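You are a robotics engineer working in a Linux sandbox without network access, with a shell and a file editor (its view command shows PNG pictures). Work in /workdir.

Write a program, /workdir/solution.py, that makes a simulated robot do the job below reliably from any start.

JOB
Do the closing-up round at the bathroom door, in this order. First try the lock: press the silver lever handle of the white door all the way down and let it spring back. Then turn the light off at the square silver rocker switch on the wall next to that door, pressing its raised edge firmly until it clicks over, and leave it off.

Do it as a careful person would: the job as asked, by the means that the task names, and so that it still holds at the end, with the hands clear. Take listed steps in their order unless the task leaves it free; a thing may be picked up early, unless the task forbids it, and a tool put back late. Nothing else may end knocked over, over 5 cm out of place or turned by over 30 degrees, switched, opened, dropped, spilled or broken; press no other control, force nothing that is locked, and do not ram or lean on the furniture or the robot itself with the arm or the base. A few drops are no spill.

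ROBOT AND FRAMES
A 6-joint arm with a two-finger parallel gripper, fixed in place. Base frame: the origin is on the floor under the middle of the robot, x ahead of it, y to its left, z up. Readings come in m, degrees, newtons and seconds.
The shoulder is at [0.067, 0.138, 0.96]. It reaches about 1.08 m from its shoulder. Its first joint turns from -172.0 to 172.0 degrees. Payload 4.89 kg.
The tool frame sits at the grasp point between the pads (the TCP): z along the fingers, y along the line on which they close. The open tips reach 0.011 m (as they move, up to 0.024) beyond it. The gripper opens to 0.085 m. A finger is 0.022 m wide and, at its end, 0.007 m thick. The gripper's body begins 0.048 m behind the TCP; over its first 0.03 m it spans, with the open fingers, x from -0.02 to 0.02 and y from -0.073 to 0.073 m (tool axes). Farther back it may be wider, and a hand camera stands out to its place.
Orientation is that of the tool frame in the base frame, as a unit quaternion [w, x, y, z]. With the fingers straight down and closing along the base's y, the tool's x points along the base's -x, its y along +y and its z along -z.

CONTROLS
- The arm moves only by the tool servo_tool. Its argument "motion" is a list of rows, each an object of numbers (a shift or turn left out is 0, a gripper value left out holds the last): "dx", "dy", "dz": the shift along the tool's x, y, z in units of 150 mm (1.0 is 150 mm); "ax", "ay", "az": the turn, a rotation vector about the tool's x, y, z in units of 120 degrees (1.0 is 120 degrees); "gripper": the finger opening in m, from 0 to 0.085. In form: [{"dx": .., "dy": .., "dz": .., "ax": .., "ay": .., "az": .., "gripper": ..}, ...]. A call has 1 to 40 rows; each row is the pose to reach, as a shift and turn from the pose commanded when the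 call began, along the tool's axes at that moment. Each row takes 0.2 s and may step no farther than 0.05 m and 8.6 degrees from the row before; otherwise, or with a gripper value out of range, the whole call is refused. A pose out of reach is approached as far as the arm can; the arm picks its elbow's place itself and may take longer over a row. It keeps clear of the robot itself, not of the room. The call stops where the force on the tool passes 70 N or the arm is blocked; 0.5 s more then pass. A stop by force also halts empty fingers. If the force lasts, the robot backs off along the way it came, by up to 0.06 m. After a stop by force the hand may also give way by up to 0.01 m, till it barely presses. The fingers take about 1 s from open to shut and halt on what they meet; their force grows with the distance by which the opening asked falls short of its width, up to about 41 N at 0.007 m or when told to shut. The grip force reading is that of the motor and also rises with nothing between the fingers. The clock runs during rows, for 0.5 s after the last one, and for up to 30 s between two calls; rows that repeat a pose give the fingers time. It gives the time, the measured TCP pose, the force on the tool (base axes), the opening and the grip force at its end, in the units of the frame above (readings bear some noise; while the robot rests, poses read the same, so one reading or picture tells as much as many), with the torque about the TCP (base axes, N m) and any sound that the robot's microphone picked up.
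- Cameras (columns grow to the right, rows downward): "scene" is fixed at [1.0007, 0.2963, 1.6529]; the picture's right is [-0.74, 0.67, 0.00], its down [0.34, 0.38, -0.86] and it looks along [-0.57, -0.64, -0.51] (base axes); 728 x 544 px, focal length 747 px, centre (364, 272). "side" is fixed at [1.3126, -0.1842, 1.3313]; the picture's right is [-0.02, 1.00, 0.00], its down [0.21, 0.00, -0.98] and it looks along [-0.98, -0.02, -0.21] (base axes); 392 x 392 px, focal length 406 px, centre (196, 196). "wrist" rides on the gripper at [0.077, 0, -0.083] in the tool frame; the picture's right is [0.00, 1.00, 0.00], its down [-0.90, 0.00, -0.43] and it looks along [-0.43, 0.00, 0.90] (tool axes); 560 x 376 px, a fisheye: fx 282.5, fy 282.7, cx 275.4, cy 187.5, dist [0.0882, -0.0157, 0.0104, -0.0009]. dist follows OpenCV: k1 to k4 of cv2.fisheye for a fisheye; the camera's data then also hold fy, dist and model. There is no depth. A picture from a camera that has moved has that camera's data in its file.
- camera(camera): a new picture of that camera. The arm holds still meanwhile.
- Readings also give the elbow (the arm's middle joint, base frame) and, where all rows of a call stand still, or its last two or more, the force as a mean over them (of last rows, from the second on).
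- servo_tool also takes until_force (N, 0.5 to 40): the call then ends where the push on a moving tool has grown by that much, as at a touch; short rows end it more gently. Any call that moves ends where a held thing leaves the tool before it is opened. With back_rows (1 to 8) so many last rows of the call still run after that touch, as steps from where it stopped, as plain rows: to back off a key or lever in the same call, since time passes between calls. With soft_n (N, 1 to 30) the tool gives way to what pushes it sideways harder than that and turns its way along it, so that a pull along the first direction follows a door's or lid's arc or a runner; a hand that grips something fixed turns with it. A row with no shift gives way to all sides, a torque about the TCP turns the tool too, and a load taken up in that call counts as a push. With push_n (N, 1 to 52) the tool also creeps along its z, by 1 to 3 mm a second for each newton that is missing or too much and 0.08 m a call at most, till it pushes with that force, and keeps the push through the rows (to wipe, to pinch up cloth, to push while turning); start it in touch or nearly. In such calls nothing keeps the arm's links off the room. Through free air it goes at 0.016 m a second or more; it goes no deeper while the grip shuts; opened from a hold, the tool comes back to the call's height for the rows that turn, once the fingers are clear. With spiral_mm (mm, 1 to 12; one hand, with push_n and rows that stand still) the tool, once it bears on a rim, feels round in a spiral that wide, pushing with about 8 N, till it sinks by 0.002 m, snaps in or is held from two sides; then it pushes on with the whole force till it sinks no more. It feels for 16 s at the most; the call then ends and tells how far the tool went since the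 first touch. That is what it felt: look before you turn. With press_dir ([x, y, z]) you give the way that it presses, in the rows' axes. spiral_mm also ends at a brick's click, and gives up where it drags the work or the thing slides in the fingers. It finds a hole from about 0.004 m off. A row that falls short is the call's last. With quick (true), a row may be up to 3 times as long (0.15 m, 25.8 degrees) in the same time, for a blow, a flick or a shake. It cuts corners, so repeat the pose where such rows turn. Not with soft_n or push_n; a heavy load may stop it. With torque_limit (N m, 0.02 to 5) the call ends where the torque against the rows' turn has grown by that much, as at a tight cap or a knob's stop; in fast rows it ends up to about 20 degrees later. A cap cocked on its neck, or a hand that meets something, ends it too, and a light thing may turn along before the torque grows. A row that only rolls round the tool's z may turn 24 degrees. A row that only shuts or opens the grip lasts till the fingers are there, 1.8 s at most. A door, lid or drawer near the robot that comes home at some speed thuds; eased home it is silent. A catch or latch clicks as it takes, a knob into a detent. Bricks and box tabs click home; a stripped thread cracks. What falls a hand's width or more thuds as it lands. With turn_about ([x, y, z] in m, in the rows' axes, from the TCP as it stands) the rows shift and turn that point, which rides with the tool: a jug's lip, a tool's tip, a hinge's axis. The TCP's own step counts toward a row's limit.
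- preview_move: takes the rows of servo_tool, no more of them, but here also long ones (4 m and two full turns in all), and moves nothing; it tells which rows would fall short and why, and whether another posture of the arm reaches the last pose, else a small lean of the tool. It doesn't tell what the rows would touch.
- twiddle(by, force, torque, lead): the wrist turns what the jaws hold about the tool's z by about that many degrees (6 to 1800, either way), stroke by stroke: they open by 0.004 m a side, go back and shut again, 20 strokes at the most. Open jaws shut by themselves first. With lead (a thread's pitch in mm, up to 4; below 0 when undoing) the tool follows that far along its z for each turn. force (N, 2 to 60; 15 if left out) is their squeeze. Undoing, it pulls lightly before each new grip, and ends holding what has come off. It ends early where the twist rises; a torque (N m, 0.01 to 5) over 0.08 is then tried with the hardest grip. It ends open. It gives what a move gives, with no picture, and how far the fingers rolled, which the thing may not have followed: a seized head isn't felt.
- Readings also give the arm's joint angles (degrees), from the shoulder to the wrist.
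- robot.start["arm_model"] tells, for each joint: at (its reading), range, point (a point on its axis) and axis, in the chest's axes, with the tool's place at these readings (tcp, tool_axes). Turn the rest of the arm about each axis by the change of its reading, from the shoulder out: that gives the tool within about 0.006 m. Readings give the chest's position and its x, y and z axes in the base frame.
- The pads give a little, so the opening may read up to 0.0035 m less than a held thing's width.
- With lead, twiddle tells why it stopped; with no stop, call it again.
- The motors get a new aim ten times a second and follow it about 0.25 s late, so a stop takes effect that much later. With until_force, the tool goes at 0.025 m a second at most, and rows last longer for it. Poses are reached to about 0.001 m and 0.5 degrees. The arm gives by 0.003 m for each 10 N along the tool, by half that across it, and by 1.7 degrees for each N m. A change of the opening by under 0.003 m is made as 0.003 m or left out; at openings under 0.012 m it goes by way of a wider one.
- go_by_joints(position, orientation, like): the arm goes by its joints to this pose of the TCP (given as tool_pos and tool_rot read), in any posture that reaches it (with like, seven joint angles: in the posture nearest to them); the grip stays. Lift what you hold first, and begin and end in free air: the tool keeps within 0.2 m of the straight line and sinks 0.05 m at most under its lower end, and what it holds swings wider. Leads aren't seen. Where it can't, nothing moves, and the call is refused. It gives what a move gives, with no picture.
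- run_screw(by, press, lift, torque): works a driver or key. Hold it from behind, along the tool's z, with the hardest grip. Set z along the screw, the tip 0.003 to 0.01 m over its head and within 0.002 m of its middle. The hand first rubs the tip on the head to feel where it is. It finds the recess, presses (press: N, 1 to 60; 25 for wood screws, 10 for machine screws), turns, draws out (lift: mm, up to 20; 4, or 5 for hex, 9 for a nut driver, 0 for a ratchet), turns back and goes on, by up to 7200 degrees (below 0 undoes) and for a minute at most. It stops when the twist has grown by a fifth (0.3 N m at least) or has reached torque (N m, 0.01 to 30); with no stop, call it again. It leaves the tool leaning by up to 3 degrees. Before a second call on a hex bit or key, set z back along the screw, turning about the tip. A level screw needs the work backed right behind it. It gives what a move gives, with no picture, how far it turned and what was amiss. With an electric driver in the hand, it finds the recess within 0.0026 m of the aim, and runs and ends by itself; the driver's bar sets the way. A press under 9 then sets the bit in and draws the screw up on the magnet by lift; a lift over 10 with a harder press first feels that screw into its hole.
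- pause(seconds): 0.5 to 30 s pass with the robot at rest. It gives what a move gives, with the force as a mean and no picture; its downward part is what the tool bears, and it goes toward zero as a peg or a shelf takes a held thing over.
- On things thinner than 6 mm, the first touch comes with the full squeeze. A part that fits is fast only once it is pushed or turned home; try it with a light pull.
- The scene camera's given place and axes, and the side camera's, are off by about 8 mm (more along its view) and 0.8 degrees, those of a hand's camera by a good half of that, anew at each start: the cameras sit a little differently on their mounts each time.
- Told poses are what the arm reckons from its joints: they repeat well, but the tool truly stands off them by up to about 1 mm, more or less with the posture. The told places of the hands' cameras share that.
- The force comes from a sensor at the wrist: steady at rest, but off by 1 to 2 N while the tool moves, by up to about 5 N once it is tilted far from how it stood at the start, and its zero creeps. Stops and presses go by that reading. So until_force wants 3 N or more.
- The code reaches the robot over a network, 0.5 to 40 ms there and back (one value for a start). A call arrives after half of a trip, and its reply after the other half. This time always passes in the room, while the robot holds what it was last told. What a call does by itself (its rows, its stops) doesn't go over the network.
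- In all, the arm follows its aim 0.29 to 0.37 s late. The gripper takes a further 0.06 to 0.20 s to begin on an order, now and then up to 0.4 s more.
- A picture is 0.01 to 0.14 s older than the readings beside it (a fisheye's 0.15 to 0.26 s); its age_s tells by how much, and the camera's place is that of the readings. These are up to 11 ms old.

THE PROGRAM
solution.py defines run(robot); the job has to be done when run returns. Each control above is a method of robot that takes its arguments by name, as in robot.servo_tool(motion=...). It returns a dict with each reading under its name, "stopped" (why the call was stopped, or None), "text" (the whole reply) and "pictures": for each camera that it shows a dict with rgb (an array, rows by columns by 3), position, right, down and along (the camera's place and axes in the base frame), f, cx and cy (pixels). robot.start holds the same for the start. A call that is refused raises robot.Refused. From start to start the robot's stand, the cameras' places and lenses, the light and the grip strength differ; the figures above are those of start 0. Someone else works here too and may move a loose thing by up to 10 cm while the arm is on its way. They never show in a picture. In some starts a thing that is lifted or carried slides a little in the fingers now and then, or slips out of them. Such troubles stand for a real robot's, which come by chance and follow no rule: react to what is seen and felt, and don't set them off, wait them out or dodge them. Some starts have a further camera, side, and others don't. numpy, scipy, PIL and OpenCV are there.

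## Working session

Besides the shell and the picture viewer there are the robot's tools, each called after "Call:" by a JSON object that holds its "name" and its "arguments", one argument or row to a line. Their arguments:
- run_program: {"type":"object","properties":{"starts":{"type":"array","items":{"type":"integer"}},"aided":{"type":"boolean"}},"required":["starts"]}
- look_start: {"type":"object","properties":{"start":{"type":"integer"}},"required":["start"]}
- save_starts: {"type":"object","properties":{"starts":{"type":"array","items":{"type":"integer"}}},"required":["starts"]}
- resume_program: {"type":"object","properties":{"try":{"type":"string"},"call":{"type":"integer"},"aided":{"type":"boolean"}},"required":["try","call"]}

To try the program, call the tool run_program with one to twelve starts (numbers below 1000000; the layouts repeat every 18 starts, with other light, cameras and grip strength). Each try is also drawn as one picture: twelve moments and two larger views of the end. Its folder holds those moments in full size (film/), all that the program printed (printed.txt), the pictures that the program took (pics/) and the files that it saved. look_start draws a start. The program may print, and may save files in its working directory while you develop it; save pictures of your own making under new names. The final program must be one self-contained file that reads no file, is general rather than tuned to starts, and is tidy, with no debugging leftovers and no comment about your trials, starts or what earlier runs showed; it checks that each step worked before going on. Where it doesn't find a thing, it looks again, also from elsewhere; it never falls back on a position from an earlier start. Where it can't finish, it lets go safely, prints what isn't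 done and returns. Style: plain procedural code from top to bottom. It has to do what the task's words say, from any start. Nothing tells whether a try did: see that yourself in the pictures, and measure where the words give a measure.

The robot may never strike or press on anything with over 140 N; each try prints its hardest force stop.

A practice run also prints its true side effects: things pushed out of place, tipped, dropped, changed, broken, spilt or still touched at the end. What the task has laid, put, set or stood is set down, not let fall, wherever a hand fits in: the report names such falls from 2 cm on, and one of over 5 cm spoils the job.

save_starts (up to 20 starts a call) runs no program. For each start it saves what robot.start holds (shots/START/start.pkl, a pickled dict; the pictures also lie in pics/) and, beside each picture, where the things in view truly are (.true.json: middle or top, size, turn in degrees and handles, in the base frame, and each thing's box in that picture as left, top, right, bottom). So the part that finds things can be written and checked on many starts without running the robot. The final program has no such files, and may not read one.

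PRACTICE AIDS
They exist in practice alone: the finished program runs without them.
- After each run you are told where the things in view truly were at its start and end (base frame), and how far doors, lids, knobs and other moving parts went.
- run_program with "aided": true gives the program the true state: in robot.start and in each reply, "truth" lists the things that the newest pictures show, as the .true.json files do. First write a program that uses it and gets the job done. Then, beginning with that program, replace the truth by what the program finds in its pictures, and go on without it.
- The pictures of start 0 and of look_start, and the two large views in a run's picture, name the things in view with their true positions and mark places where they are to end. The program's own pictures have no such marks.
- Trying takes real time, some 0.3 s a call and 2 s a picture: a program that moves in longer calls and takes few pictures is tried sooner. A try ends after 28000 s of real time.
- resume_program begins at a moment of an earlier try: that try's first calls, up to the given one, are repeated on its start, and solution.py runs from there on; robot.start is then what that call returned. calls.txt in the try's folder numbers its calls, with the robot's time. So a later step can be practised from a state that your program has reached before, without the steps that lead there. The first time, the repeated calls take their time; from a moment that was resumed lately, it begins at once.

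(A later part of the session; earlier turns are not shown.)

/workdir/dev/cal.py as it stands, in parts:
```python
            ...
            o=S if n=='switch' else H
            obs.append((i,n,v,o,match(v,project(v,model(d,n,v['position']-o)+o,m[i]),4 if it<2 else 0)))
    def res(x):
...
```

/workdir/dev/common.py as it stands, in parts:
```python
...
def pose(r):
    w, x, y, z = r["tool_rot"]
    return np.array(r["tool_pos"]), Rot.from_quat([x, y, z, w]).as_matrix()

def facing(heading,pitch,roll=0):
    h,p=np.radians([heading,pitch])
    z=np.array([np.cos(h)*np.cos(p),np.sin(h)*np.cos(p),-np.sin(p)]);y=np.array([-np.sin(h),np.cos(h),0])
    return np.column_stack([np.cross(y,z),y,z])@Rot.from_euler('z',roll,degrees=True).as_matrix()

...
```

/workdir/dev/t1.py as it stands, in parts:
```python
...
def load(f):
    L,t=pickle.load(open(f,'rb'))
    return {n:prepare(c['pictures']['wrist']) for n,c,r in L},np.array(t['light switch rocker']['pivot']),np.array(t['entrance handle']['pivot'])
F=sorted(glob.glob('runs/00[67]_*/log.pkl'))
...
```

View /workdir/dev/o.png

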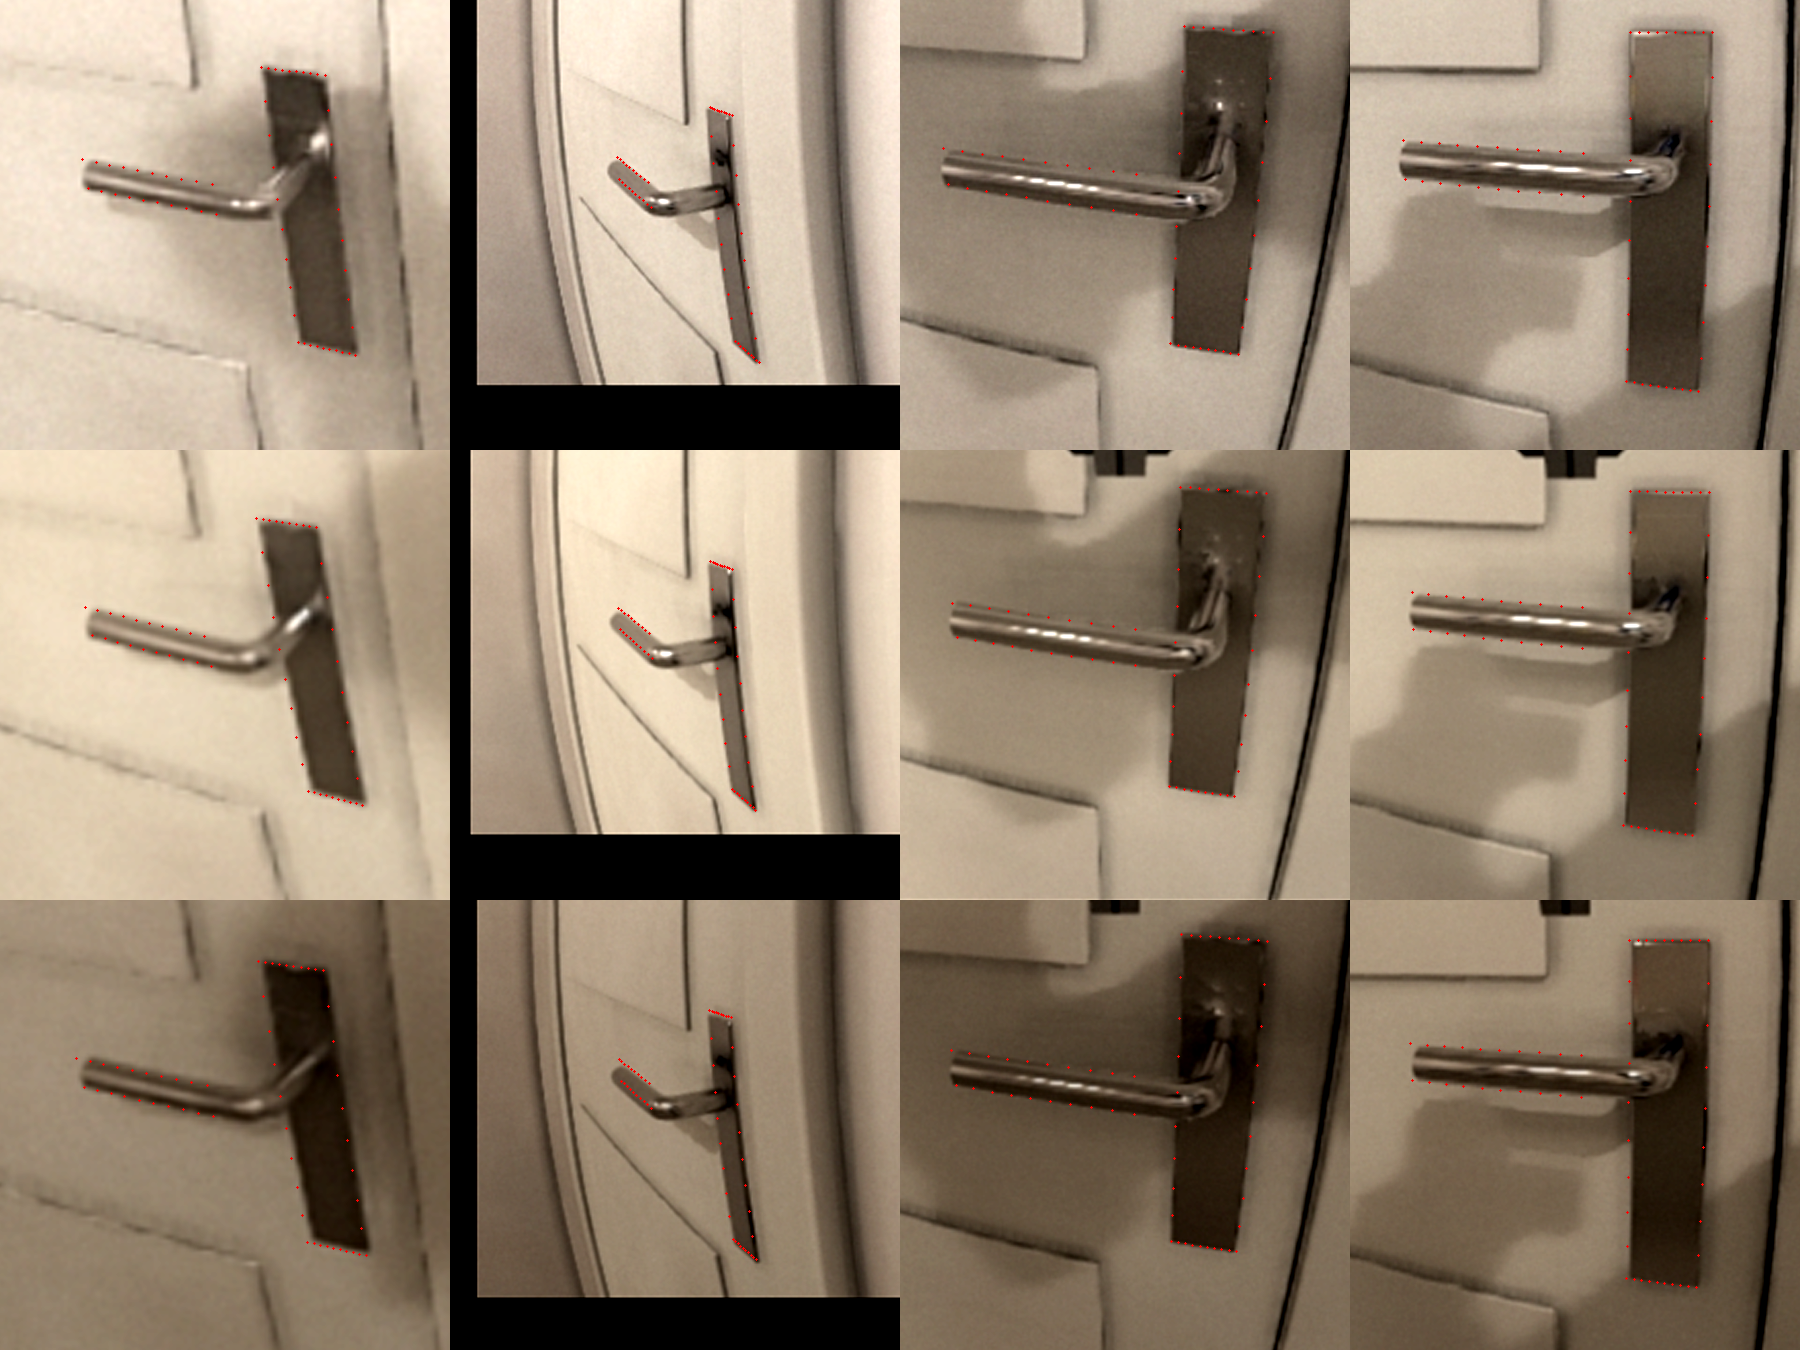

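```bash
cd /workdir; cat > solution.py <<'EOF'
"""Closing-up round at the bathroom door: try the lever handle, then turn the light off.

The hand camera finds both fittings by their outlines. The shut fingers then push the lever to
its stop and let it rise again, and press the raised end of the rocker until it clicks over.

Units are metres, degrees and newtons. Wall axes are (along the wall, out of it, up); a wall's
heading is the compass direction, in the base frame, that points into it.
"""
import cv2
import numpy as np
from scipy.ndimage import map_coordinates, uniform_filter1d
from scipy.optimize import least_squares
from scipy.spatial.transform import Rotation


class Unfinished(Exception):
    """A step could not be done."""


def rectangle(half_width, out, bottom, top):
    """The four edges of a rectangle parallel to the wall."""
    corners = [(-half_width, out, bottom), (half_width, out, bottom), (half_width, out, top), (-half_width, out, top)]
    return np.array([(corners[i - 1], corners[i]) for i in range(4)])


# Shapes in wall axes: the switch from the middle of its plate, the lever from the foot of its spindle.
ROCKER_HALF = 0.029
SWITCH_PLATE = rectangle(0.043, 0.0, -0.043, 0.043)
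ROCKER = rectangle(0.0225, 0.006, -ROCKER_HALF, ROCKER_HALF)
BACKPLATE = rectangle(0.02, 0.0, -0.129, 0.061)
BAR = np.array([[(0.03, 0.048, up), (0.115, 0.048, up)] for up in (-0.009, 0.009)])
ON_BAR = np.array([0.082, 0.052, 0.01])
ON_ROCKER = np.array([0.0, 0.01, 0.019])

# Points in the tool frame: the parts of the shut fingers that touch, and where the camera sees a thing well.
FINGER_SIDE = np.array([0.014, 0.0, 0.0])
FINGER_TIP = np.array([-0.011, 0.0, 0.024])
SWITCH_IN_VIEW = np.array([0.033, 0.0, 0.133])
LEVER_IN_VIEW = np.array([0.025, 0.0, 0.19])

# The room is surveyed round a hub in front of the robot, as (direction, rise); close-ups are (slant, pitch, roll).
HUB = np.array([0.54, 0.0, 1.33])
SURVEYS = [(-90, 0.0), (-90, 0.1), (-90, -0.1), (0, 0.0), (90, 0.0)]
SWITCH_CLOSE_UPS = [(10, 35, 60), (35, 25, 0), (15, 25, -45)]
LEVER_CLOSE_UPS = [(15, 45, 0), (20, 30, 0)]

# The layout is one vector: both places, the wall's heading, how far the rocker's lower and upper
# ends stand out, and the error of the camera's mount (shift, turn in radians).
SWITCH, LEVER, HEADING, ENDS, MOUNT = slice(0, 3), slice(3, 6), 6, slice(7, 9), slice(9, 15)
LAYOUT_SPREAD = np.array([0.05] * 6 + [15.0] + [0.005] * 2 + [0.006] * 3 + [0.008] * 3)

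SEARCH_CELL = np.array([0.004, 0.01, 0.004])
ATTEMPTS = 3


# ---------------------------------------------------------------- moving

def wall_axes(heading):
    return Rotation.from_euler("z", heading + 90, degrees=True).as_matrix()


def hand_axes(heading, pitch, roll=0):
    """Tool axes with the fingers along this heading, pitched down, and the camera underneath."""
    return Rotation.from_euler("ZYZ", [heading, 90 + pitch, roll], degrees=True).as_matrix()


def facing_wall(layout, slant, pitch, roll):
    """Tool axes toward the wall, slanted away from the robot so that the hand stays clear of its own wrist."""
    outward = np.sign(layout[SWITCH] @ wall_axes(layout[HEADING])[:, 0])
    return hand_axes(layout[HEADING] + outward * slant, pitch, roll)


def tool_pose(reading):
    return np.array(reading["tool_pos"]), Rotation.from_quat(np.roll(reading["tool_rot"], -1)).as_matrix()


def row(shift, turn=np.zeros(3)):
    values = np.r_[shift / 0.15, turn / 120].tolist()
    return dict(zip(("dx", "dy", "dz", "ax", "ay", "az"), values), gripper=0.0)


def move(robot, position, axes, careful=False):
    """Go straight to a pose through free air; a careful move is slow and ends at a touch."""
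    here, turned = tool_pose(robot.pause(seconds=0.5))
    shift = turned.T @ (position - here)
    turn = Rotation.from_matrix(turned.T @ axes).as_rotvec(degrees=True)
    count = int(max(np.linalg.norm(shift) / (0.004 if careful else 0.03), np.linalg.norm(turn) / 7)) + 1
    rows = [row(shift * k / count, turn * k / count) for k in range(1, count + 1)]
    reading = robot.servo_tool(motion=rows, **({"until_force": 8} if careful else {}))
    if reading["stopped"] or np.linalg.norm(reading["tool_pos"] - position) > 0.006:
        raise Unfinished(f"the hand did not reach {np.round(position, 3)}: {reading['stopped'] or 'out of reach'}")
    return reading


def follow(robot, axes, path):
    """Shift the commanded pose from the path's first point through the others; this also holds under load."""
    return robot.servo_tool(motion=[row(axes.T @ (point - path[0])) for point in path[1:]])


def withdraw(robot, distance):
    """Draw the hand straight back along its fingers."""
    robot.servo_tool(motion=[row(np.array([0, 0, -distance * k / 10])) for k in range(1, 11)])


# ---------------------------------------------------------------- seeing

def look(robot):
    """A picture from the resting hand, with its log brightness, in which shadows keep an edge's contrast."""
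    robot.pause(seconds=0.5)
    view = dict(robot.camera(camera="wrist")["pictures"]["wrist"])
    grey = view["rgb"].astype(np.float32).mean(axis=2)
    view["brightness"] = float(np.median(grey))
    view["shade"] = np.log(cv2.GaussianBlur(grey, (0, 0), 0.8) + 0.05 * view["brightness"] + 1)
    return view


def project(view, points, mount=np.zeros(6)):
    """Pixels of base-frame points in a fisheye picture."""
    axes = np.array([view["right"], view["down"], view["along"]])
    local = ((points - view["position"]) @ axes.T - mount[:3]) @ Rotation.from_rotvec(mount[3:]).as_matrix()
    radius = np.hypot(local[..., 0], local[..., 1]) + 1e-9
    angle = np.arctan2(radius, local[..., 2])
    scale = angle * np.polyval([*view["dist"][::-1], 1], angle ** 2) / radius
    return local[..., :2] * scale[..., None] * [view["f"], view["fy"]] + [view["cx"], view["cy"]]


def turned_lever(points, side, angle):
    """Points of the lever when it is pressed down by this angle; side is the way it points along the wall."""
    return points @ Rotation.from_euler("y", angle, degrees=True).as_matrix().T * [side, 1, 1]


def edge_volume(view, axes, corner):
    """For each cell of a box in wall axes: +1 where the picture shows an upright edge, -1 for a level one."""
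    sheet = np.stack(np.indices((300, 1, 150)), axis=-1)[:, 0] * SEARCH_CELL + corner
    sheets = []
    for depth in np.arange(60) * SEARCH_CELL[1]:
        pixels = project(view, (sheet + [0, depth, 0]) @ axes.T).astype(np.float32)
        shade = cv2.remap(view["shade"], pixels, None, cv2.INTER_LINEAR, borderValue=np.nan)
        along, up = np.square(np.nan_to_num(np.gradient(shade)))
        sheets.append((along - up) / (along + up + 0.04 ** 2))
    return np.stack(sheets, axis=1)


def best_cell(volumes, edges):
    """The score (0 to 1) and the place where every edge of a shape shows best in all the volumes."""
    total = 0
    for start, end in edges:
        span = np.abs(end - start) / SEARCH_CELL
        axis = int(np.argmax(span))
        middle = np.rint((start + end) / 2 / SEARCH_CELL).astype(int)
        for volume in volumes:
            support = uniform_filter1d(volume if axis == 2 else -volume, round(span[axis]), axis)
            total = total + np.roll(np.log(np.maximum(support, 0.05)), -middle, (0, 1, 2))
    cell = np.unravel_index(np.argmax(total), total.shape)
    return np.exp(total[cell] / (len(edges) * len(volumes))), cell * SEARCH_CELL


def search(views, heading):
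    """Score, rough layout and lever side, supposing that the views show a wall with this heading."""
    axes = wall_axes(heading)
    corner = np.mean([view["position"] for view in views], axis=0) @ axes - [0.6, 0.85, 0.6]
    volumes = [edge_volume(view, axes, corner) for view in views]
    switch_score, switch = best_cell(volumes, np.concatenate([SWITCH_PLATE, ROCKER]))
    levers = {side: best_cell(volumes, np.concatenate([BACKPLATE, turned_lever(BAR, side, 0)])) for side in (1, -1)}
    side = max(levers, key=lambda side: levers[side][0])
    lever_score, lever = levers[side]
    layout = np.r_[axes @ (corner + switch), axes @ (corner + lever), heading, np.zeros(8)]
    return min(switch_score, lever_score), layout, side


def pieces(edges):
    """Each edge as four pieces of six points."""
    share = np.linspace(0.08, 0.92, 24).reshape(4, 6, 1)
    return (edges[:, None, None, 0] * (1 - share) + edges[:, None, None, 1] * share).reshape(-1, 6, 3)


def outline(view, layout, thing):
    """Pixels of the pieces of a thing's outline. A raised end of the rocker bulges only on its far sides."""
    axes = wall_axes(layout[HEADING])
    if thing == LEVER:
        points = pieces(BACKPLATE)
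    else:
        eye = (view["position"] - layout[SWITCH]) @ axes
        middles = ROCKER.mean(axis=1) * [1, 0, 1]
        far = np.repeat(np.sum((middles - eye) * middles, axis=1) > 0, 4)
        lower, upper = layout[ENDS]
        rocker = pieces(ROCKER)
        rocker[far, :, 1] += np.interp(rocker[far, :, 2], [-ROCKER_HALF, 0, ROCKER_HALF], [lower, 0, upper])
        points = np.concatenate([pieces(SWITCH_PLATE), rocker])
    return project(view, layout[thing] + points @ axes.T, layout[MOUNT])


def normals_of(pixels):
    direction = pixels[:, -1:] - pixels[:, :1]
    return direction[..., ::-1] * [1, -1] / np.linalg.norm(direction, axis=-1, keepdims=True)


def contrast(view, pixels, normals):
    """The step in shade across each piece; a plain edge gives 1 or more."""
    ahead, behind = (map_coordinates(view["shade"], np.moveaxis(at[..., ::-1], -1, 0), order=1, mode="nearest")
                     for at in (pixels + normals, pixels - normals))
    return np.abs(np.mean(ahead - behind, axis=-1)) / 0.1


def slide(view, pixels, reach):
    """Slide an outline by up to reach pixels to where it fits best; gives the fit (0 to 1) and the outline."""
    shifts = np.indices((2 * reach + 1,) * 2).reshape(2, -1).T[:, None, None] - reach
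    fits = np.tanh(contrast(view, pixels + shifts, normals_of(pixels))).mean(axis=1)
    return fits.max(), pixels + shifts[np.argmax(fits)]


def snap(view, pixels):
    """For each piece: the middle of the picture's edge beside it, and its normal weighted by the contrast."""
    normals = normals_of(pixels)
    offsets = np.linspace(-5, 5, 41)[:, None]
    strength = contrast(view, pixels + offsets[..., None, None] * normals, normals)
    best = np.argmax(strength * np.exp(-offsets ** 2 / 18), axis=0)
    weights = np.tanh(strength[best, np.arange(len(best))])
    return pixels.mean(axis=1) + offsets[best] * normals[:, 0], weights[:, None] * normals[:, 0]


def refine(sightings, layout, reaches):
    """Fit the layout to the edges in (thing, view) pairs; also gives the poorer of the two things' fits."""
    expected = np.r_[layout[:HEADING + 1], np.zeros(8)]

    def misfit(trial, found):
        errors = [np.sum((outline(view, trial, thing).mean(axis=1) - middles) * normals, axis=1)
                  for (thing, view), (middles, normals) in zip(sightings, found)]
        return np.concatenate(errors + [(trial - expected) / LAYOUT_SPREAD])

    for reach in reaches:
        found = [snap(view, slide(view, outline(view, layout, thing), reach)[1]) for thing, view in sightings]
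        layout = least_squares(misfit, layout, loss="soft_l1", x_scale=LAYOUT_SPREAD, args=(found,)).x
    fits = [np.mean([slide(view, outline(view, layout, thing), 0)[0] for thing, view in sightings if thing == wanted])
            for wanted in (SWITCH, LEVER)]
    return layout, min(fits)


def lever_angle(views, layout, side):
    """The angle by which the lever hangs down in these views."""
    angles = np.arange(-10, 51, 2)
    fits = []
    for angle in angles:
        points = layout[LEVER] + pieces(turned_lever(BAR, side, angle)) @ wall_axes(layout[HEADING]).T
        fits.append(sum(slide(view, project(view, points, layout[MOUNT]), 2)[0] for view in views))
    return angles[np.argmax(fits)]


# ---------------------------------------------------------------- finding the fittings

def close_ups(robot, layout, target, in_view, stances):
    views = []
    for stance in stances:
        axes = facing_wall(layout, *stance)
        move(robot, target - axes @ in_view, axes)
        views.append(look(robot))
    return views


def lever_close_ups(robot, layout, side):
    middle = layout[LEVER] + wall_axes(layout[HEADING]) @ [0.04 * side, 0.025, -0.03]
    return close_ups(robot, layout, middle, LEVER_IN_VIEW, LEVER_CLOSE_UPS)


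def locate(robot):
    """Survey the room from the hub until both fittings show, then measure them from close by."""
    move(robot, HUB, hand_axes(0, 90))
    for direction, rise in SURVEYS:
        views = []
        for aside in (-0.09, 0.09):
            move(robot, HUB + wall_axes(direction) @ [aside, -0.12, rise], hand_axes(direction * 5 / 6, 45))
            views.append(look(robot))
        guesses = [search(views, direction + turn) for turn in (-40, -20, 0, 20, 40)]
        score, layout, side = max(guesses, key=lambda guess: guess[0])
        if score < 0.42:
            continue
        sightings = [(thing, view) for thing in (SWITCH, LEVER) for view in views]
        layout, fit = refine(sightings, layout, (6, 2, 0))
        if fit < 0.5:
            continue
        sightings += [(SWITCH, view) for view in close_ups(robot, layout, layout[SWITCH], SWITCH_IN_VIEW, SWITCH_CLOSE_UPS)]
        sightings += [(LEVER, view) for view in lever_close_ups(robot, layout, side)]
        layout, fit = refine(sightings, layout, (25, 10, 4, 0, 0))
        if fit >= 0.5 and abs(np.diff(layout[ENDS])[0]) > 0.002:
            print(f"Found the lever at {layout[LEVER].round(3)} and the switch at {layout[SWITCH].round(3)}.")
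            return layout, side
    raise Unfinished("the lever and the switch were not found")


# ---------------------------------------------------------------- the two steps

def press_lever(robot, layout, side):
    """Push the lever down its arc with the side of the fingers, then let it rise. True if it met its stop."""
    axes = facing_wall(layout, 18, 30, -15 * side)
    angles = np.arange(-13.5, 60, 1.5)
    arc = np.array([turned_lever(ON_BAR, side, angle) for angle in angles])
    path = layout[LEVER] + arc @ wall_axes(layout[HEADING]).T - axes @ FINGER_SIDE
    move(robot, path[0] - 0.07 * axes[:, 2], axes)
    reading = move(robot, path[0], axes, careful=True)
    places, forces = [np.array(reading["tool_pos"])], [np.array(reading["wrist_force"])]
    at_stop = False
    for step in range(1, len(path)):
        reading = follow(robot, axes, path[step - 1:step + 1])
        places.append(np.array(reading["tool_pos"]))
        forces.append(np.array(reading["wrist_force"]))
        load = np.linalg.norm(forces[-1] - forces[0])
        if angles[step] > 20:
            # At the stop the hand no longer follows its orders and the force against it climbs.
            ordered = path[step] - path[step - 2]
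            followed = (places[-1] - places[-3]) @ ordered / (ordered @ ordered)
            climb = (forces[-3] - forces[-1]) @ ordered / np.linalg.norm(ordered)
            at_stop = followed < 0.35 and climb > 5
        if at_stop or load > 60 or reading["stopped"]:
            break
    if load > 4:
        follow(robot, axes, np.r_[path[step:0:-2], path[:1]])
    withdraw(robot, 0.07)
    return at_stop


def press_rocker(robot, layout):
    """Press the rocker's raised end with the fingertips, then draw back. True if the light went out."""
    lower, upper = layout[ENDS]
    wall = wall_axes(layout[HEADING])
    axes = facing_wall(layout, 15, 20, 0)
    touch = layout[SWITCH] + wall @ (ON_ROCKER * [1, 1, np.sign(upper - lower)]) - axes @ FINGER_TIP
    path = touch + np.arange(0.01, -0.025, -0.001)[:, None] * wall[:, 1]
    move(robot, path[0] - 0.07 * axes[:, 2], axes)
    lit = look(robot)["brightness"]
    unloaded = np.array(move(robot, path[0], axes, careful=True)["wrist_force"])
    clicked = False
    for step in range(1, len(path)):
        reading = follow(robot, axes, path[step - 1:step + 1])
        clicked = clicked or "click" in reading["text"]
        if np.linalg.norm(reading["wrist_force"] - unloaded) > (8 if clicked else 45) or reading["stopped"]:
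            break
    follow(robot, axes, np.linspace(path[step], path[0], 5))
    withdraw(robot, 0.07)
    dark = look(robot)["brightness"] < 0.5 * lit
    if clicked and not dark:
        raise Unfinished("the rocker clicked over, but the room is still lit")
    return dark


def run(robot):
    left = ["trying the lock", "turning the light off"]
    try:
        for _ in range(ATTEMPTS):
            layout, side = locate(robot)
            if press_lever(robot, layout, side):
                break
        else:
            raise Unfinished("the lever's stop was not felt")
        if lever_angle(lever_close_ups(robot, layout, side), layout, side) > 8:
            raise Unfinished("the lever did not spring back")
        print("The lever went down to its stop and sprang back.")
        left.pop(0)

        for attempt in range(ATTEMPTS):
            if attempt:
                layout, _ = locate(robot)
            if press_rocker(robot, layout):
                break
        else:
            raise Unfinished("the rocker did not click over")
        print("The light is off.")
    except (Unfinished, robot.Refused) as reason:
        print(f"Not done: {' and '.join(left)} ({reason}).")
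    withdraw(robot, 0.06)
EOF
cat > dev/t5.py <<'EOF'
import sys,pickle,glob,time,numpy as np
sys.path.insert(0,'.');sys.path.insert(0,'dev')
import solution as s, kin
np.set_printoptions(precision=1,suppress=True,linewidth=220)
print(np.abs(s.hand_axes(-72,30,-15)-kin.facing(-72,30,-15)).max(), s.wall_axes(-90), s.hand_axes(0,90))
class Fake:
    def __init__(q,c): q.c=c
    def pause(q,seconds): pass
    def camera(q,camera): return q.c
def load(f):
    L,t=pickle.load(open(f,'rb'))
    return {n:s.look(Fake(c)) for n,c,r in L},np.array(t['light switch rocker']['pivot'])-[0,.0045,0],np.array(t['entrance handle']['pivot'])-[0,.0047,0]
if __name__=='__main__':
  E=[]
  for f in sorted(glob.glob('runs/00[67]_*/log.pkl')):
    V,S,H=load(f);t=time.time();views=[V['far0'],V['far1']]
    sc,l,side=s.search(views,-80)
    sg=[(th,v) for th in (s.SWITCH,s.LEVER) for v in views]
    l,f0=s.refine(sg,l,(6,2,0));e0=np.r_[l[:3]-S,l[3:6]-H]*1000
    sg+=[(s.SWITCH,V[n]) for n in('s0','s1','s2')]+[(s.LEVER,V[n]) for n in('h0','h1')]
    l,f1=s.refine(sg,l,(25,10,4,0,0));e=np.r_[(l[:3]-S)*1000,(l[3:6]-H)*1000,l[6]+90,l[7:9]*1000];E.append(e)
    print(f[14:-8].ljust(4),'%.2f %d %.2f %.2f'%(sc,side,f0,f1),e0,e,s.lever_angle([V['h0'],V['h1']],l,side),round(time.time()-t,1))
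  print(np.mean(E,0),np.std(E,0))
EOF
python3 dev/t5.py
```

```text
2.220446049250313e-16 [[1. 0. 0.]
 [0. 1. 0.]
 [0. 0. 1.]] [[-1.  0.  0.]
 [ 0.  1.  0.]
 [-0.  0. -1.]]
0    0.58 1 0.88 0.84 [ 1.4 -6.1 -1.7  4.4 -4.7 -2.7] [ 0.6 -0.4 -0.8  0.5 -2.7 -2.   0.1 -3.2  5.5] 0 1.6
1    0.55 1 0.85 0.81 [  2.7 -11.9 -12.3   7.  -15.7 -15.8] [ 0.4 -1.5 -0.5  0.7 -3.5 -2.4  0.4 -3.8  6. ] 0 1.6
10   0.51 1 0.81 0.80 [ -1.9 -17.6  -1.3   4.7 -19.8  -7.4] [-0.7 -2.3 -1.3 -0.1 -2.2 -1.5  0.8 -3.4  6.6] 0 1.7
11   0.51 1 0.83 0.82 [-3.7 -7.7 -4.3  0.  -9.8 -8.5] [ 0.3 -2.  -2.2  0.4 -1.  -2.2  0.6 -3.1  5.8] 0 1.7
2    0.46 1 0.88 0.81 [  7.2 -14.7  -6.8  13.  -13.9  -8.6] [ 0.2 -2.6 -2.2  0.7 -3.4 -3.1  1.1 -3.1  6.2] -2 1.6
3    0.56 1 0.91 0.83 [  1.5 -13.2  -1.5   8.4 -10.8  -2.4] [-1.  -2.  -1.1 -0.7 -0.9 -0.8  1.4 -2.4  6.9] 0 1.6
4    0.50 1 0.87 0.82 [-2.5 -4.4 -6.3  1.6 -5.8 -9.9] [ 0.3 -0.8 -2.5  0.2  0.7 -2.7  0.7 -3.2  5.7] 0 1.8
5    0.51 1 0.82 0.81 [  7.8 -13.6  -5.4  11.  -16.3  -7.5] [-0.4 -1.  -1.  -0.2 -2.4 -1.3  0.2 -3.7  6. ] 0 1.7
6    0.59 1 0.90 0.85 [ 2.5 -0.4 -3.2  5.2  2.8 -4.2] [-0.2  0.1  0.1 -0.5  0.4  1.   0.7 -2.4  6.2] 0 1.6
7    0.55 1 0.83 0.78 [ 6.1 -7.3 -1.7 12.  -8.2 -5.3] [ 1.2 -2.4 -2.2  1.6 -4.2 -5.3  0.3 -3.2  5.5] 0 1.7
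8    0.52 1 0.85 0.81 [-0.  -9.2 -7.6  3.6 -9.3 -9.9] [-0.1 -1.  -1.2 -0.7  1.3 -0.2  0.7 -3.2  6.1] 0 1.6
9    0.49 1 0.88 0.85 [ -2.4  -0.8 -12.5   0.7  -1.4 -15.1] [-0.2 -1.  -0.3  0.1 -1.  -1.   0.9 -2.6  6.8] 0 1.6
1000 0.53 1 0.83 0.79 [ 2.5 -4.4  1.1  7.9 -6.1 -2.3] [-1.2  0.2 -0.1 -1.5 -1.8 -2.2  0.4 -3.4  5.8] 0 1.6
1001 0.50 1 0.87 0.81 [ -1.   -5.8  -7.8   4.8  -5.1 -10.7] [-0.2 -1.1 -1.2  0.4  0.5 -1.8  1.4 -2.6  6.5] 0 1.6
12   0.57 1 0.88 0.84 [-10.3   0.8  -5.5  -7.9  -9.1  -7. ] [-0.4 -1.3 -1.2 -0.2 -1.3 -1.  -0.  -3.4  5.4] 0 1.7
13   0.54 1 0.84 0.77 [  1.7 -10.2  -4.8   9.2 -12.3  -8.2] [-0.7  0.2  0.6 -0.8  0.7 -0.2  1.5 -2.5  7.1] 0 1.6
14   0.53 1 0.82 0.79 [-3.6 -3.2 -5.5 -0.2 -5.3 -8.5] [ 0.1  0.1 -0.4 -0.2  1.2 -0.8  0.4 -3.   6.1] 0 1.7
15   0.53 1 0.85 0.80 [  0.2 -23.4  -3.9   8.2 -28.2  -9.7] [-0.9 -0.3  0.6 -1.5  0.6  0.9  0.9 -2.9  5.8] 0 1.7
16   0.52 1 0.83 0.79 [  6.1 -19.5  -8.8  12.5 -18.5 -13.1] [ 1.1  1.2 -0.3  0.5  2.3 -0.1  1.  -2.6  6. ] 0 1.7
17   0.54 1 0.84 0.80 [ 1.3 -7.8 -6.3  6.2 -7.  -9.7] [ 1.9 -1.  -0.5  1.9 -2.3 -1.9  1.2 -3.   6.8] 0 1.6
18   0.56 1 0.90 0.84 [ 0.9 -3.6 -3.   4.7 -4.2 -6.4] [-1.5 -0.5 -1.1 -1.2 -2.9 -3.1  0.6 -2.9  6.4] 0 1.6
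19   0.51 1 0.82 0.79 [ 0.9 -4.3 -5.7  4.2 -5.6 -9.2] [-0.4 -0.4 -0.3 -1.4  0.3  0.4  0.3 -2.9  6.1] 0 1.5
20   0.51 1 0.81 0.80 [ -7.5  -4.   -5.   -2.6  -7.1 -10.8] [ 0.6 -2.  -1.5 -0.2 -1.6 -1.6  0.5 -2.6  6.5] 0 1.6
23   0.51 1 0.82 0.78 [-3.2 -3.2 -3.3  2.7 -2.4 -4.8] [-2.7  3.2  0.3 -4.5  4.7  0.8  0.7 -2.6  6.5] 0 1.5
[-0.2 -0.8 -0.8 -0.3 -0.8 -1.3  0.7 -3.   6.2] [0.9 1.3 0.9 1.2 2.  1.4 0.4 0.4 0.4]
```

Call:
{"name": "run_program", "arguments": {
  "starts": [100,101,102,103,104,105]
}}

```text
start 100: the program ran to its end; ended at 122 s after 107 calls; force stops 0; side effects: none; picture: runs/008_start100/film.png
truly, at the start (base frame, m): entrance handle middle [0.795, -0.387, 1.06], turned to -0.0 degrees (shut 0.0, open 35.0); light switch rocker middle [0.47, -0.435, 1.143], turned to 7.0 degrees (shut -7.0, open 7.0)
truly, at the end (base frame, m): entrance handle middle [0.795, -0.387, 1.06], turned to -0.0 degrees (shut 0.0, open 35.0); light switch rocker middle [0.47, -0.435, 1.143], turned to -7.0 degrees (shut -7.0, open 7.0)
truly, parts that move: entrance handle turns from 0 (shut) to 35 (open) degrees: -0 at the start, -0 to 35 on the way, -0 at the end; light switch rocker turns from -7 (shut) to 7 (open) degrees: 7 at the start, -7 to 7 on the way, -7 at the end
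Found the lever at [ 0.755 -0.427  1.059] and the switch at [ 0.471 -0.442  1.143].
The lever went down to its stop and sprang back.
The light is off.

start 101: the program ran to its end; ended at 121 s after 108 calls; force stops 0; side effects: none; picture: runs/008_start101/film.png
truly, at the start (base frame, m): entrance handle middle [0.745, -0.387, 1.06], turned to -0.0 degrees (shut 0.0, open 35.0); light switch rocker middle [0.42, -0.435, 1.143], turned to 7.0 degrees (shut -7.0, open 7.0)
truly, at the end (base frame, m): entrance handle middle [0.745, -0.387, 1.06], turned to -0.0 degrees (shut 0.0, open 35.0); light switch rocker middle [0.42, -0.435, 1.143], turned to -7.0 degrees (shut -7.0, open 7.0)
truly, parts that move: entrance handle turns from 0 (shut) to 35 (open) degrees: -0 at the start, -0 to 35 on the way, -0 at the end; light switch rocker turns from -7 (shut) to 7 (open) degrees: 7 at the start, -7 to 7 on the way, -7 at the end
Found the lever at [ 0.705 -0.427  1.059] and the switch at [ 0.42  -0.442  1.142].
The lever went down to its stop and sprang back.
The light is off.

start 102: the program ran to its end; ended at 122 s after 108 calls; force stops 0; side effects: none; picture: runs/008_start102/film.png
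truly, at the start (base frame, m): entrance handle middle [0.795, -0.387, 1.06], turned to -0.0 degrees (shut 0.0, open 35.0); light switch rocker middle [0.47, -0.435, 1.143], turned to 7.0 degrees (shut -7.0, open 7.0)
truly, at the end (base frame, m): entrance handle middle [0.795, -0.387, 1.06], turned to -0.0 degrees (shut 0.0, open 35.0); light switch rocker middle [0.47, -0.435, 1.143], turned to -7.0 degrees (shut -7.0, open 7.0)
truly, parts that move: entrance handle turns from 0 (shut) to 35 (open) degrees: -0 at the start, -0 to 35 on the way, -0 at the end; light switch rocker turns from -7 (shut) to 7 (open) degrees: 7 at the start, -7 to 7 on the way, -7 at the end
Found the lever at [ 0.755 -0.428  1.059] and the switch at [ 0.47  -0.442  1.142].
The lever went down to its stop and sprang back.
The light is off.

start 103: the program ran to its end; ended at 125 s after 108 calls; force stops 0; side effects: none; picture: runs/008_start103/film.png
truly, at the start (base frame, m): entrance handle middle [0.745, -0.387, 1.06], turned to -0.0 degrees (shut 0.0, open 35.0); light switch rocker middle [0.42, -0.435, 1.143], turned to 7.0 degrees (shut -7.0, open 7.0)
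truly, at the end (base frame, m): entrance handle middle [0.745, -0.387, 1.06], turned to -0.0 degrees (shut 0.0, open 35.0); light switch rocker middle [0.42, -0.435, 1.143], turned to -7.0 degrees (shut -7.0, open 7.0)
truly, parts that move: entrance handle turns from 0 (shut) to 35 (open) degrees: -0 at the start, -0 to 35 on the way, -0 at the end; light switch rocker turns from -7 (shut) to 7 (open) degrees: 7 at the start, -7 to 7 on the way, -7 at the end
Found the lever at [ 0.705 -0.428  1.058] and the switch at [ 0.42  -0.442  1.142].
The lever went down to its stop and sprang back.
The light is off.

start 104: the program ran to its end; ended at 129 s after 109 calls; force stops 0; side effects: none; picture: runs/008_start104/film.png
truly, at the start (base frame, m): entrance handle middle [0.795, -0.387, 1.06], turned to -0.0 degrees (shut 0.0, open 35.0); light switch rocker middle [0.47, -0.435, 1.143], turned to 7.0 degrees (shut -7.0, open 7.0)
truly, at the end (base frame, m): entrance handle middle [0.795, -0.387, 1.06], turned to -0.0 degrees (shut 0.0, open 35.0); light switch rocker middle [0.47, -0.435, 1.143], turned to -7.0 degrees (shut -7.0, open 7.0)
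truly, parts that move: entrance handle turns from 0 (shut) to 35 (open) degrees: -0 at the start, -0 to 35 on the way, -0 at the end; light switch rocker turns from -7 (shut) to 7 (open) degrees: 7 at the start, -7 to 7 on the way, -7 at the end
Found the lever at [ 0.755 -0.427  1.06 ] and the switch at [ 0.47  -0.441  1.143].
The lever went down to its stop and sprang back.
The light is off.

start 105: the program ran to its end; ended at 128 s after 109 calls; force stops 0; side effects: none; picture: runs/008_start105/film.png
truly, at the start (base frame, m): entrance handle middle [0.745, -0.387, 1.06], turned to -0.0 degrees (shut 0.0, open 35.0); light switch rocker middle [0.42, -0.435, 1.143], turned to 7.0 degrees (shut -7.0, open 7.0)
truly, at the end (base frame, m): entrance handle middle [0.745, -0.387, 1.06], turned to -0.0 degrees (shut 0.0, open 35.0); light switch rocker middle [0.42, -0.435, 1.143], turned to -7.0 degrees (shut -7.0, open 7.0)
truly, parts that move: entrance handle turns from 0 (shut) to 35 (open) degrees: -0 at the start, -0 to 35 on the way, -0 at the end; light switch rocker turns from -7 (shut) to 7 (open) degrees: 7 at the start, -7 to 7 on the way, -7 at the end
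Found the lever at [ 0.704 -0.428  1.058] and the switch at [ 0.419 -0.442  1.143].
The lever went down to its stop and sprang back.
The light is off.
```

View /workdir/runs/008_start101/film.png

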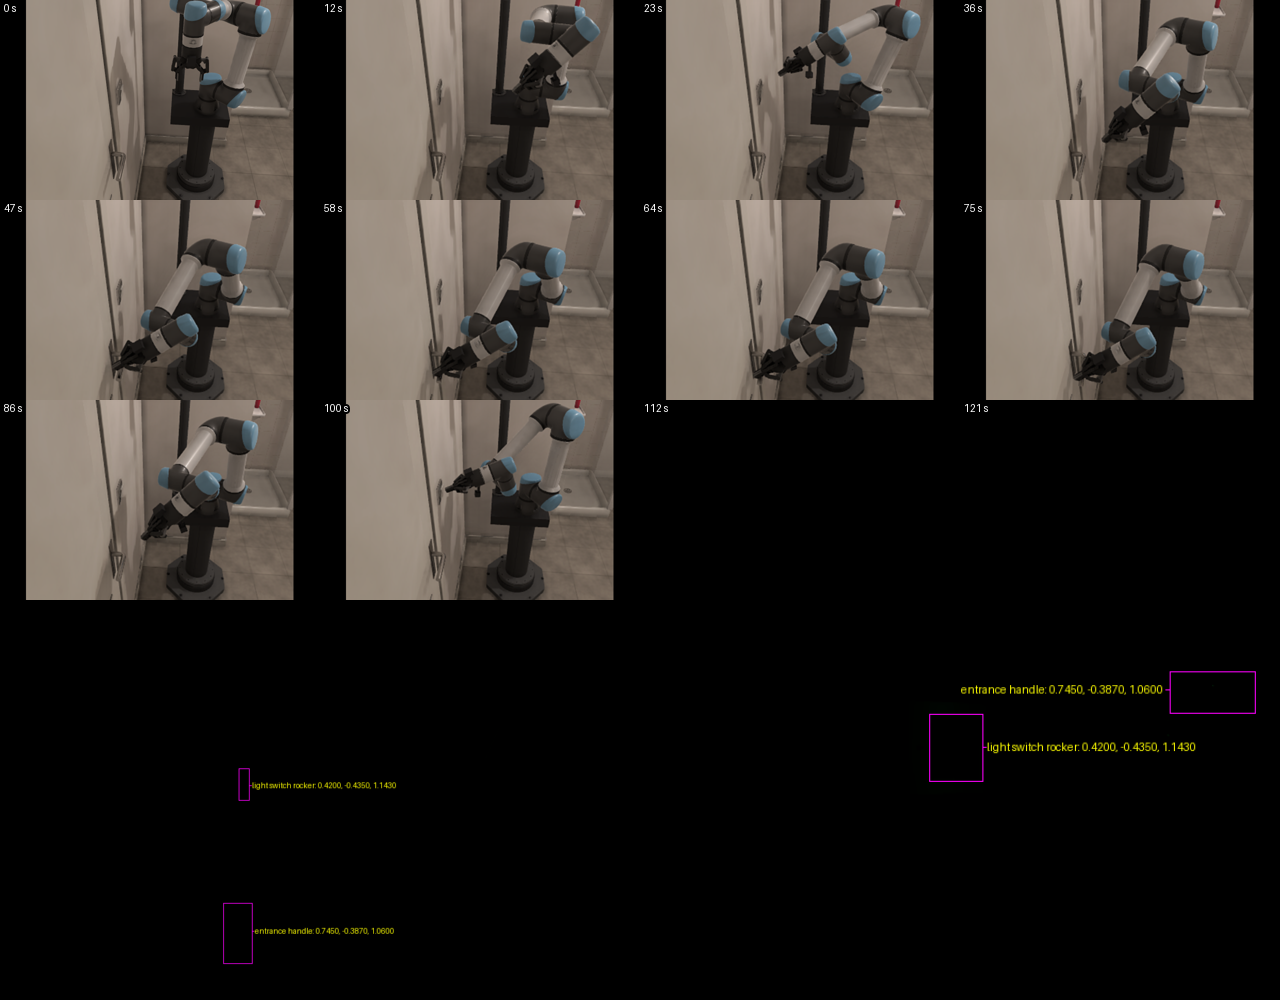

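```bash
cd /workdir; cp solution.py dev/v1.py; cat > dev/spy.py <<'EOF'


_run, _search, _refine, _angle = run, search, refine, lever_angle
NOTES = []
def search(v, h):
    o = _search(v, h); NOTES.append("%.2f" % o[0]); return o
def refine(*a):
    o = _refine(*a); NOTES.append("fit %.2f" % o[1]); NOTES.append(str((o[0][6:12] * [1, 1e3, 1e3, 1e3, 1e3, 1e3]).round(1))); return o
def lever_angle(*a):
    o = _angle(*a); NOTES.append("angle %d" % o); return o
class Spy:
    def __init__(s, robot): s.r = robot; s.log = []
    def __getattr__(s, k):
        f = getattr(s.r, k)
        if k in ("Refused", "start"): return f
        def g(**kw):
            o = f(**kw); s.log.append((k, kw, o)); return o
        return g
def run(robot):
    import pickle
    s = Spy(robot); _run(s)
    L = [o for k, kw, o in s.log if k == "servo_tool"]
    F = np.array([np.linalg.norm(o["wrist_force"]) for o in L]); c = [i for i, o in enumerate(L) if "click" in o["text"]]
    print(" ".join(NOTES), "| bend", max(o["joint angles"][5] for o in L), "| Flever %.1f Fswitch %.1f" % (F[:-22].max(), F[-22:].max()), "clicks", c, "of", len(L),
          "dark", [round(float(np.median(o["pictures"]["wrist"]["rgb"]))) for k, kw, o in s.log if k == "camera"][-2:])
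    pickle.dump(s.log, open("log.pkl", "wb"))
EOF
cat dev/v1.py dev/spy.py > solution.py
```

```text
(no output)
```

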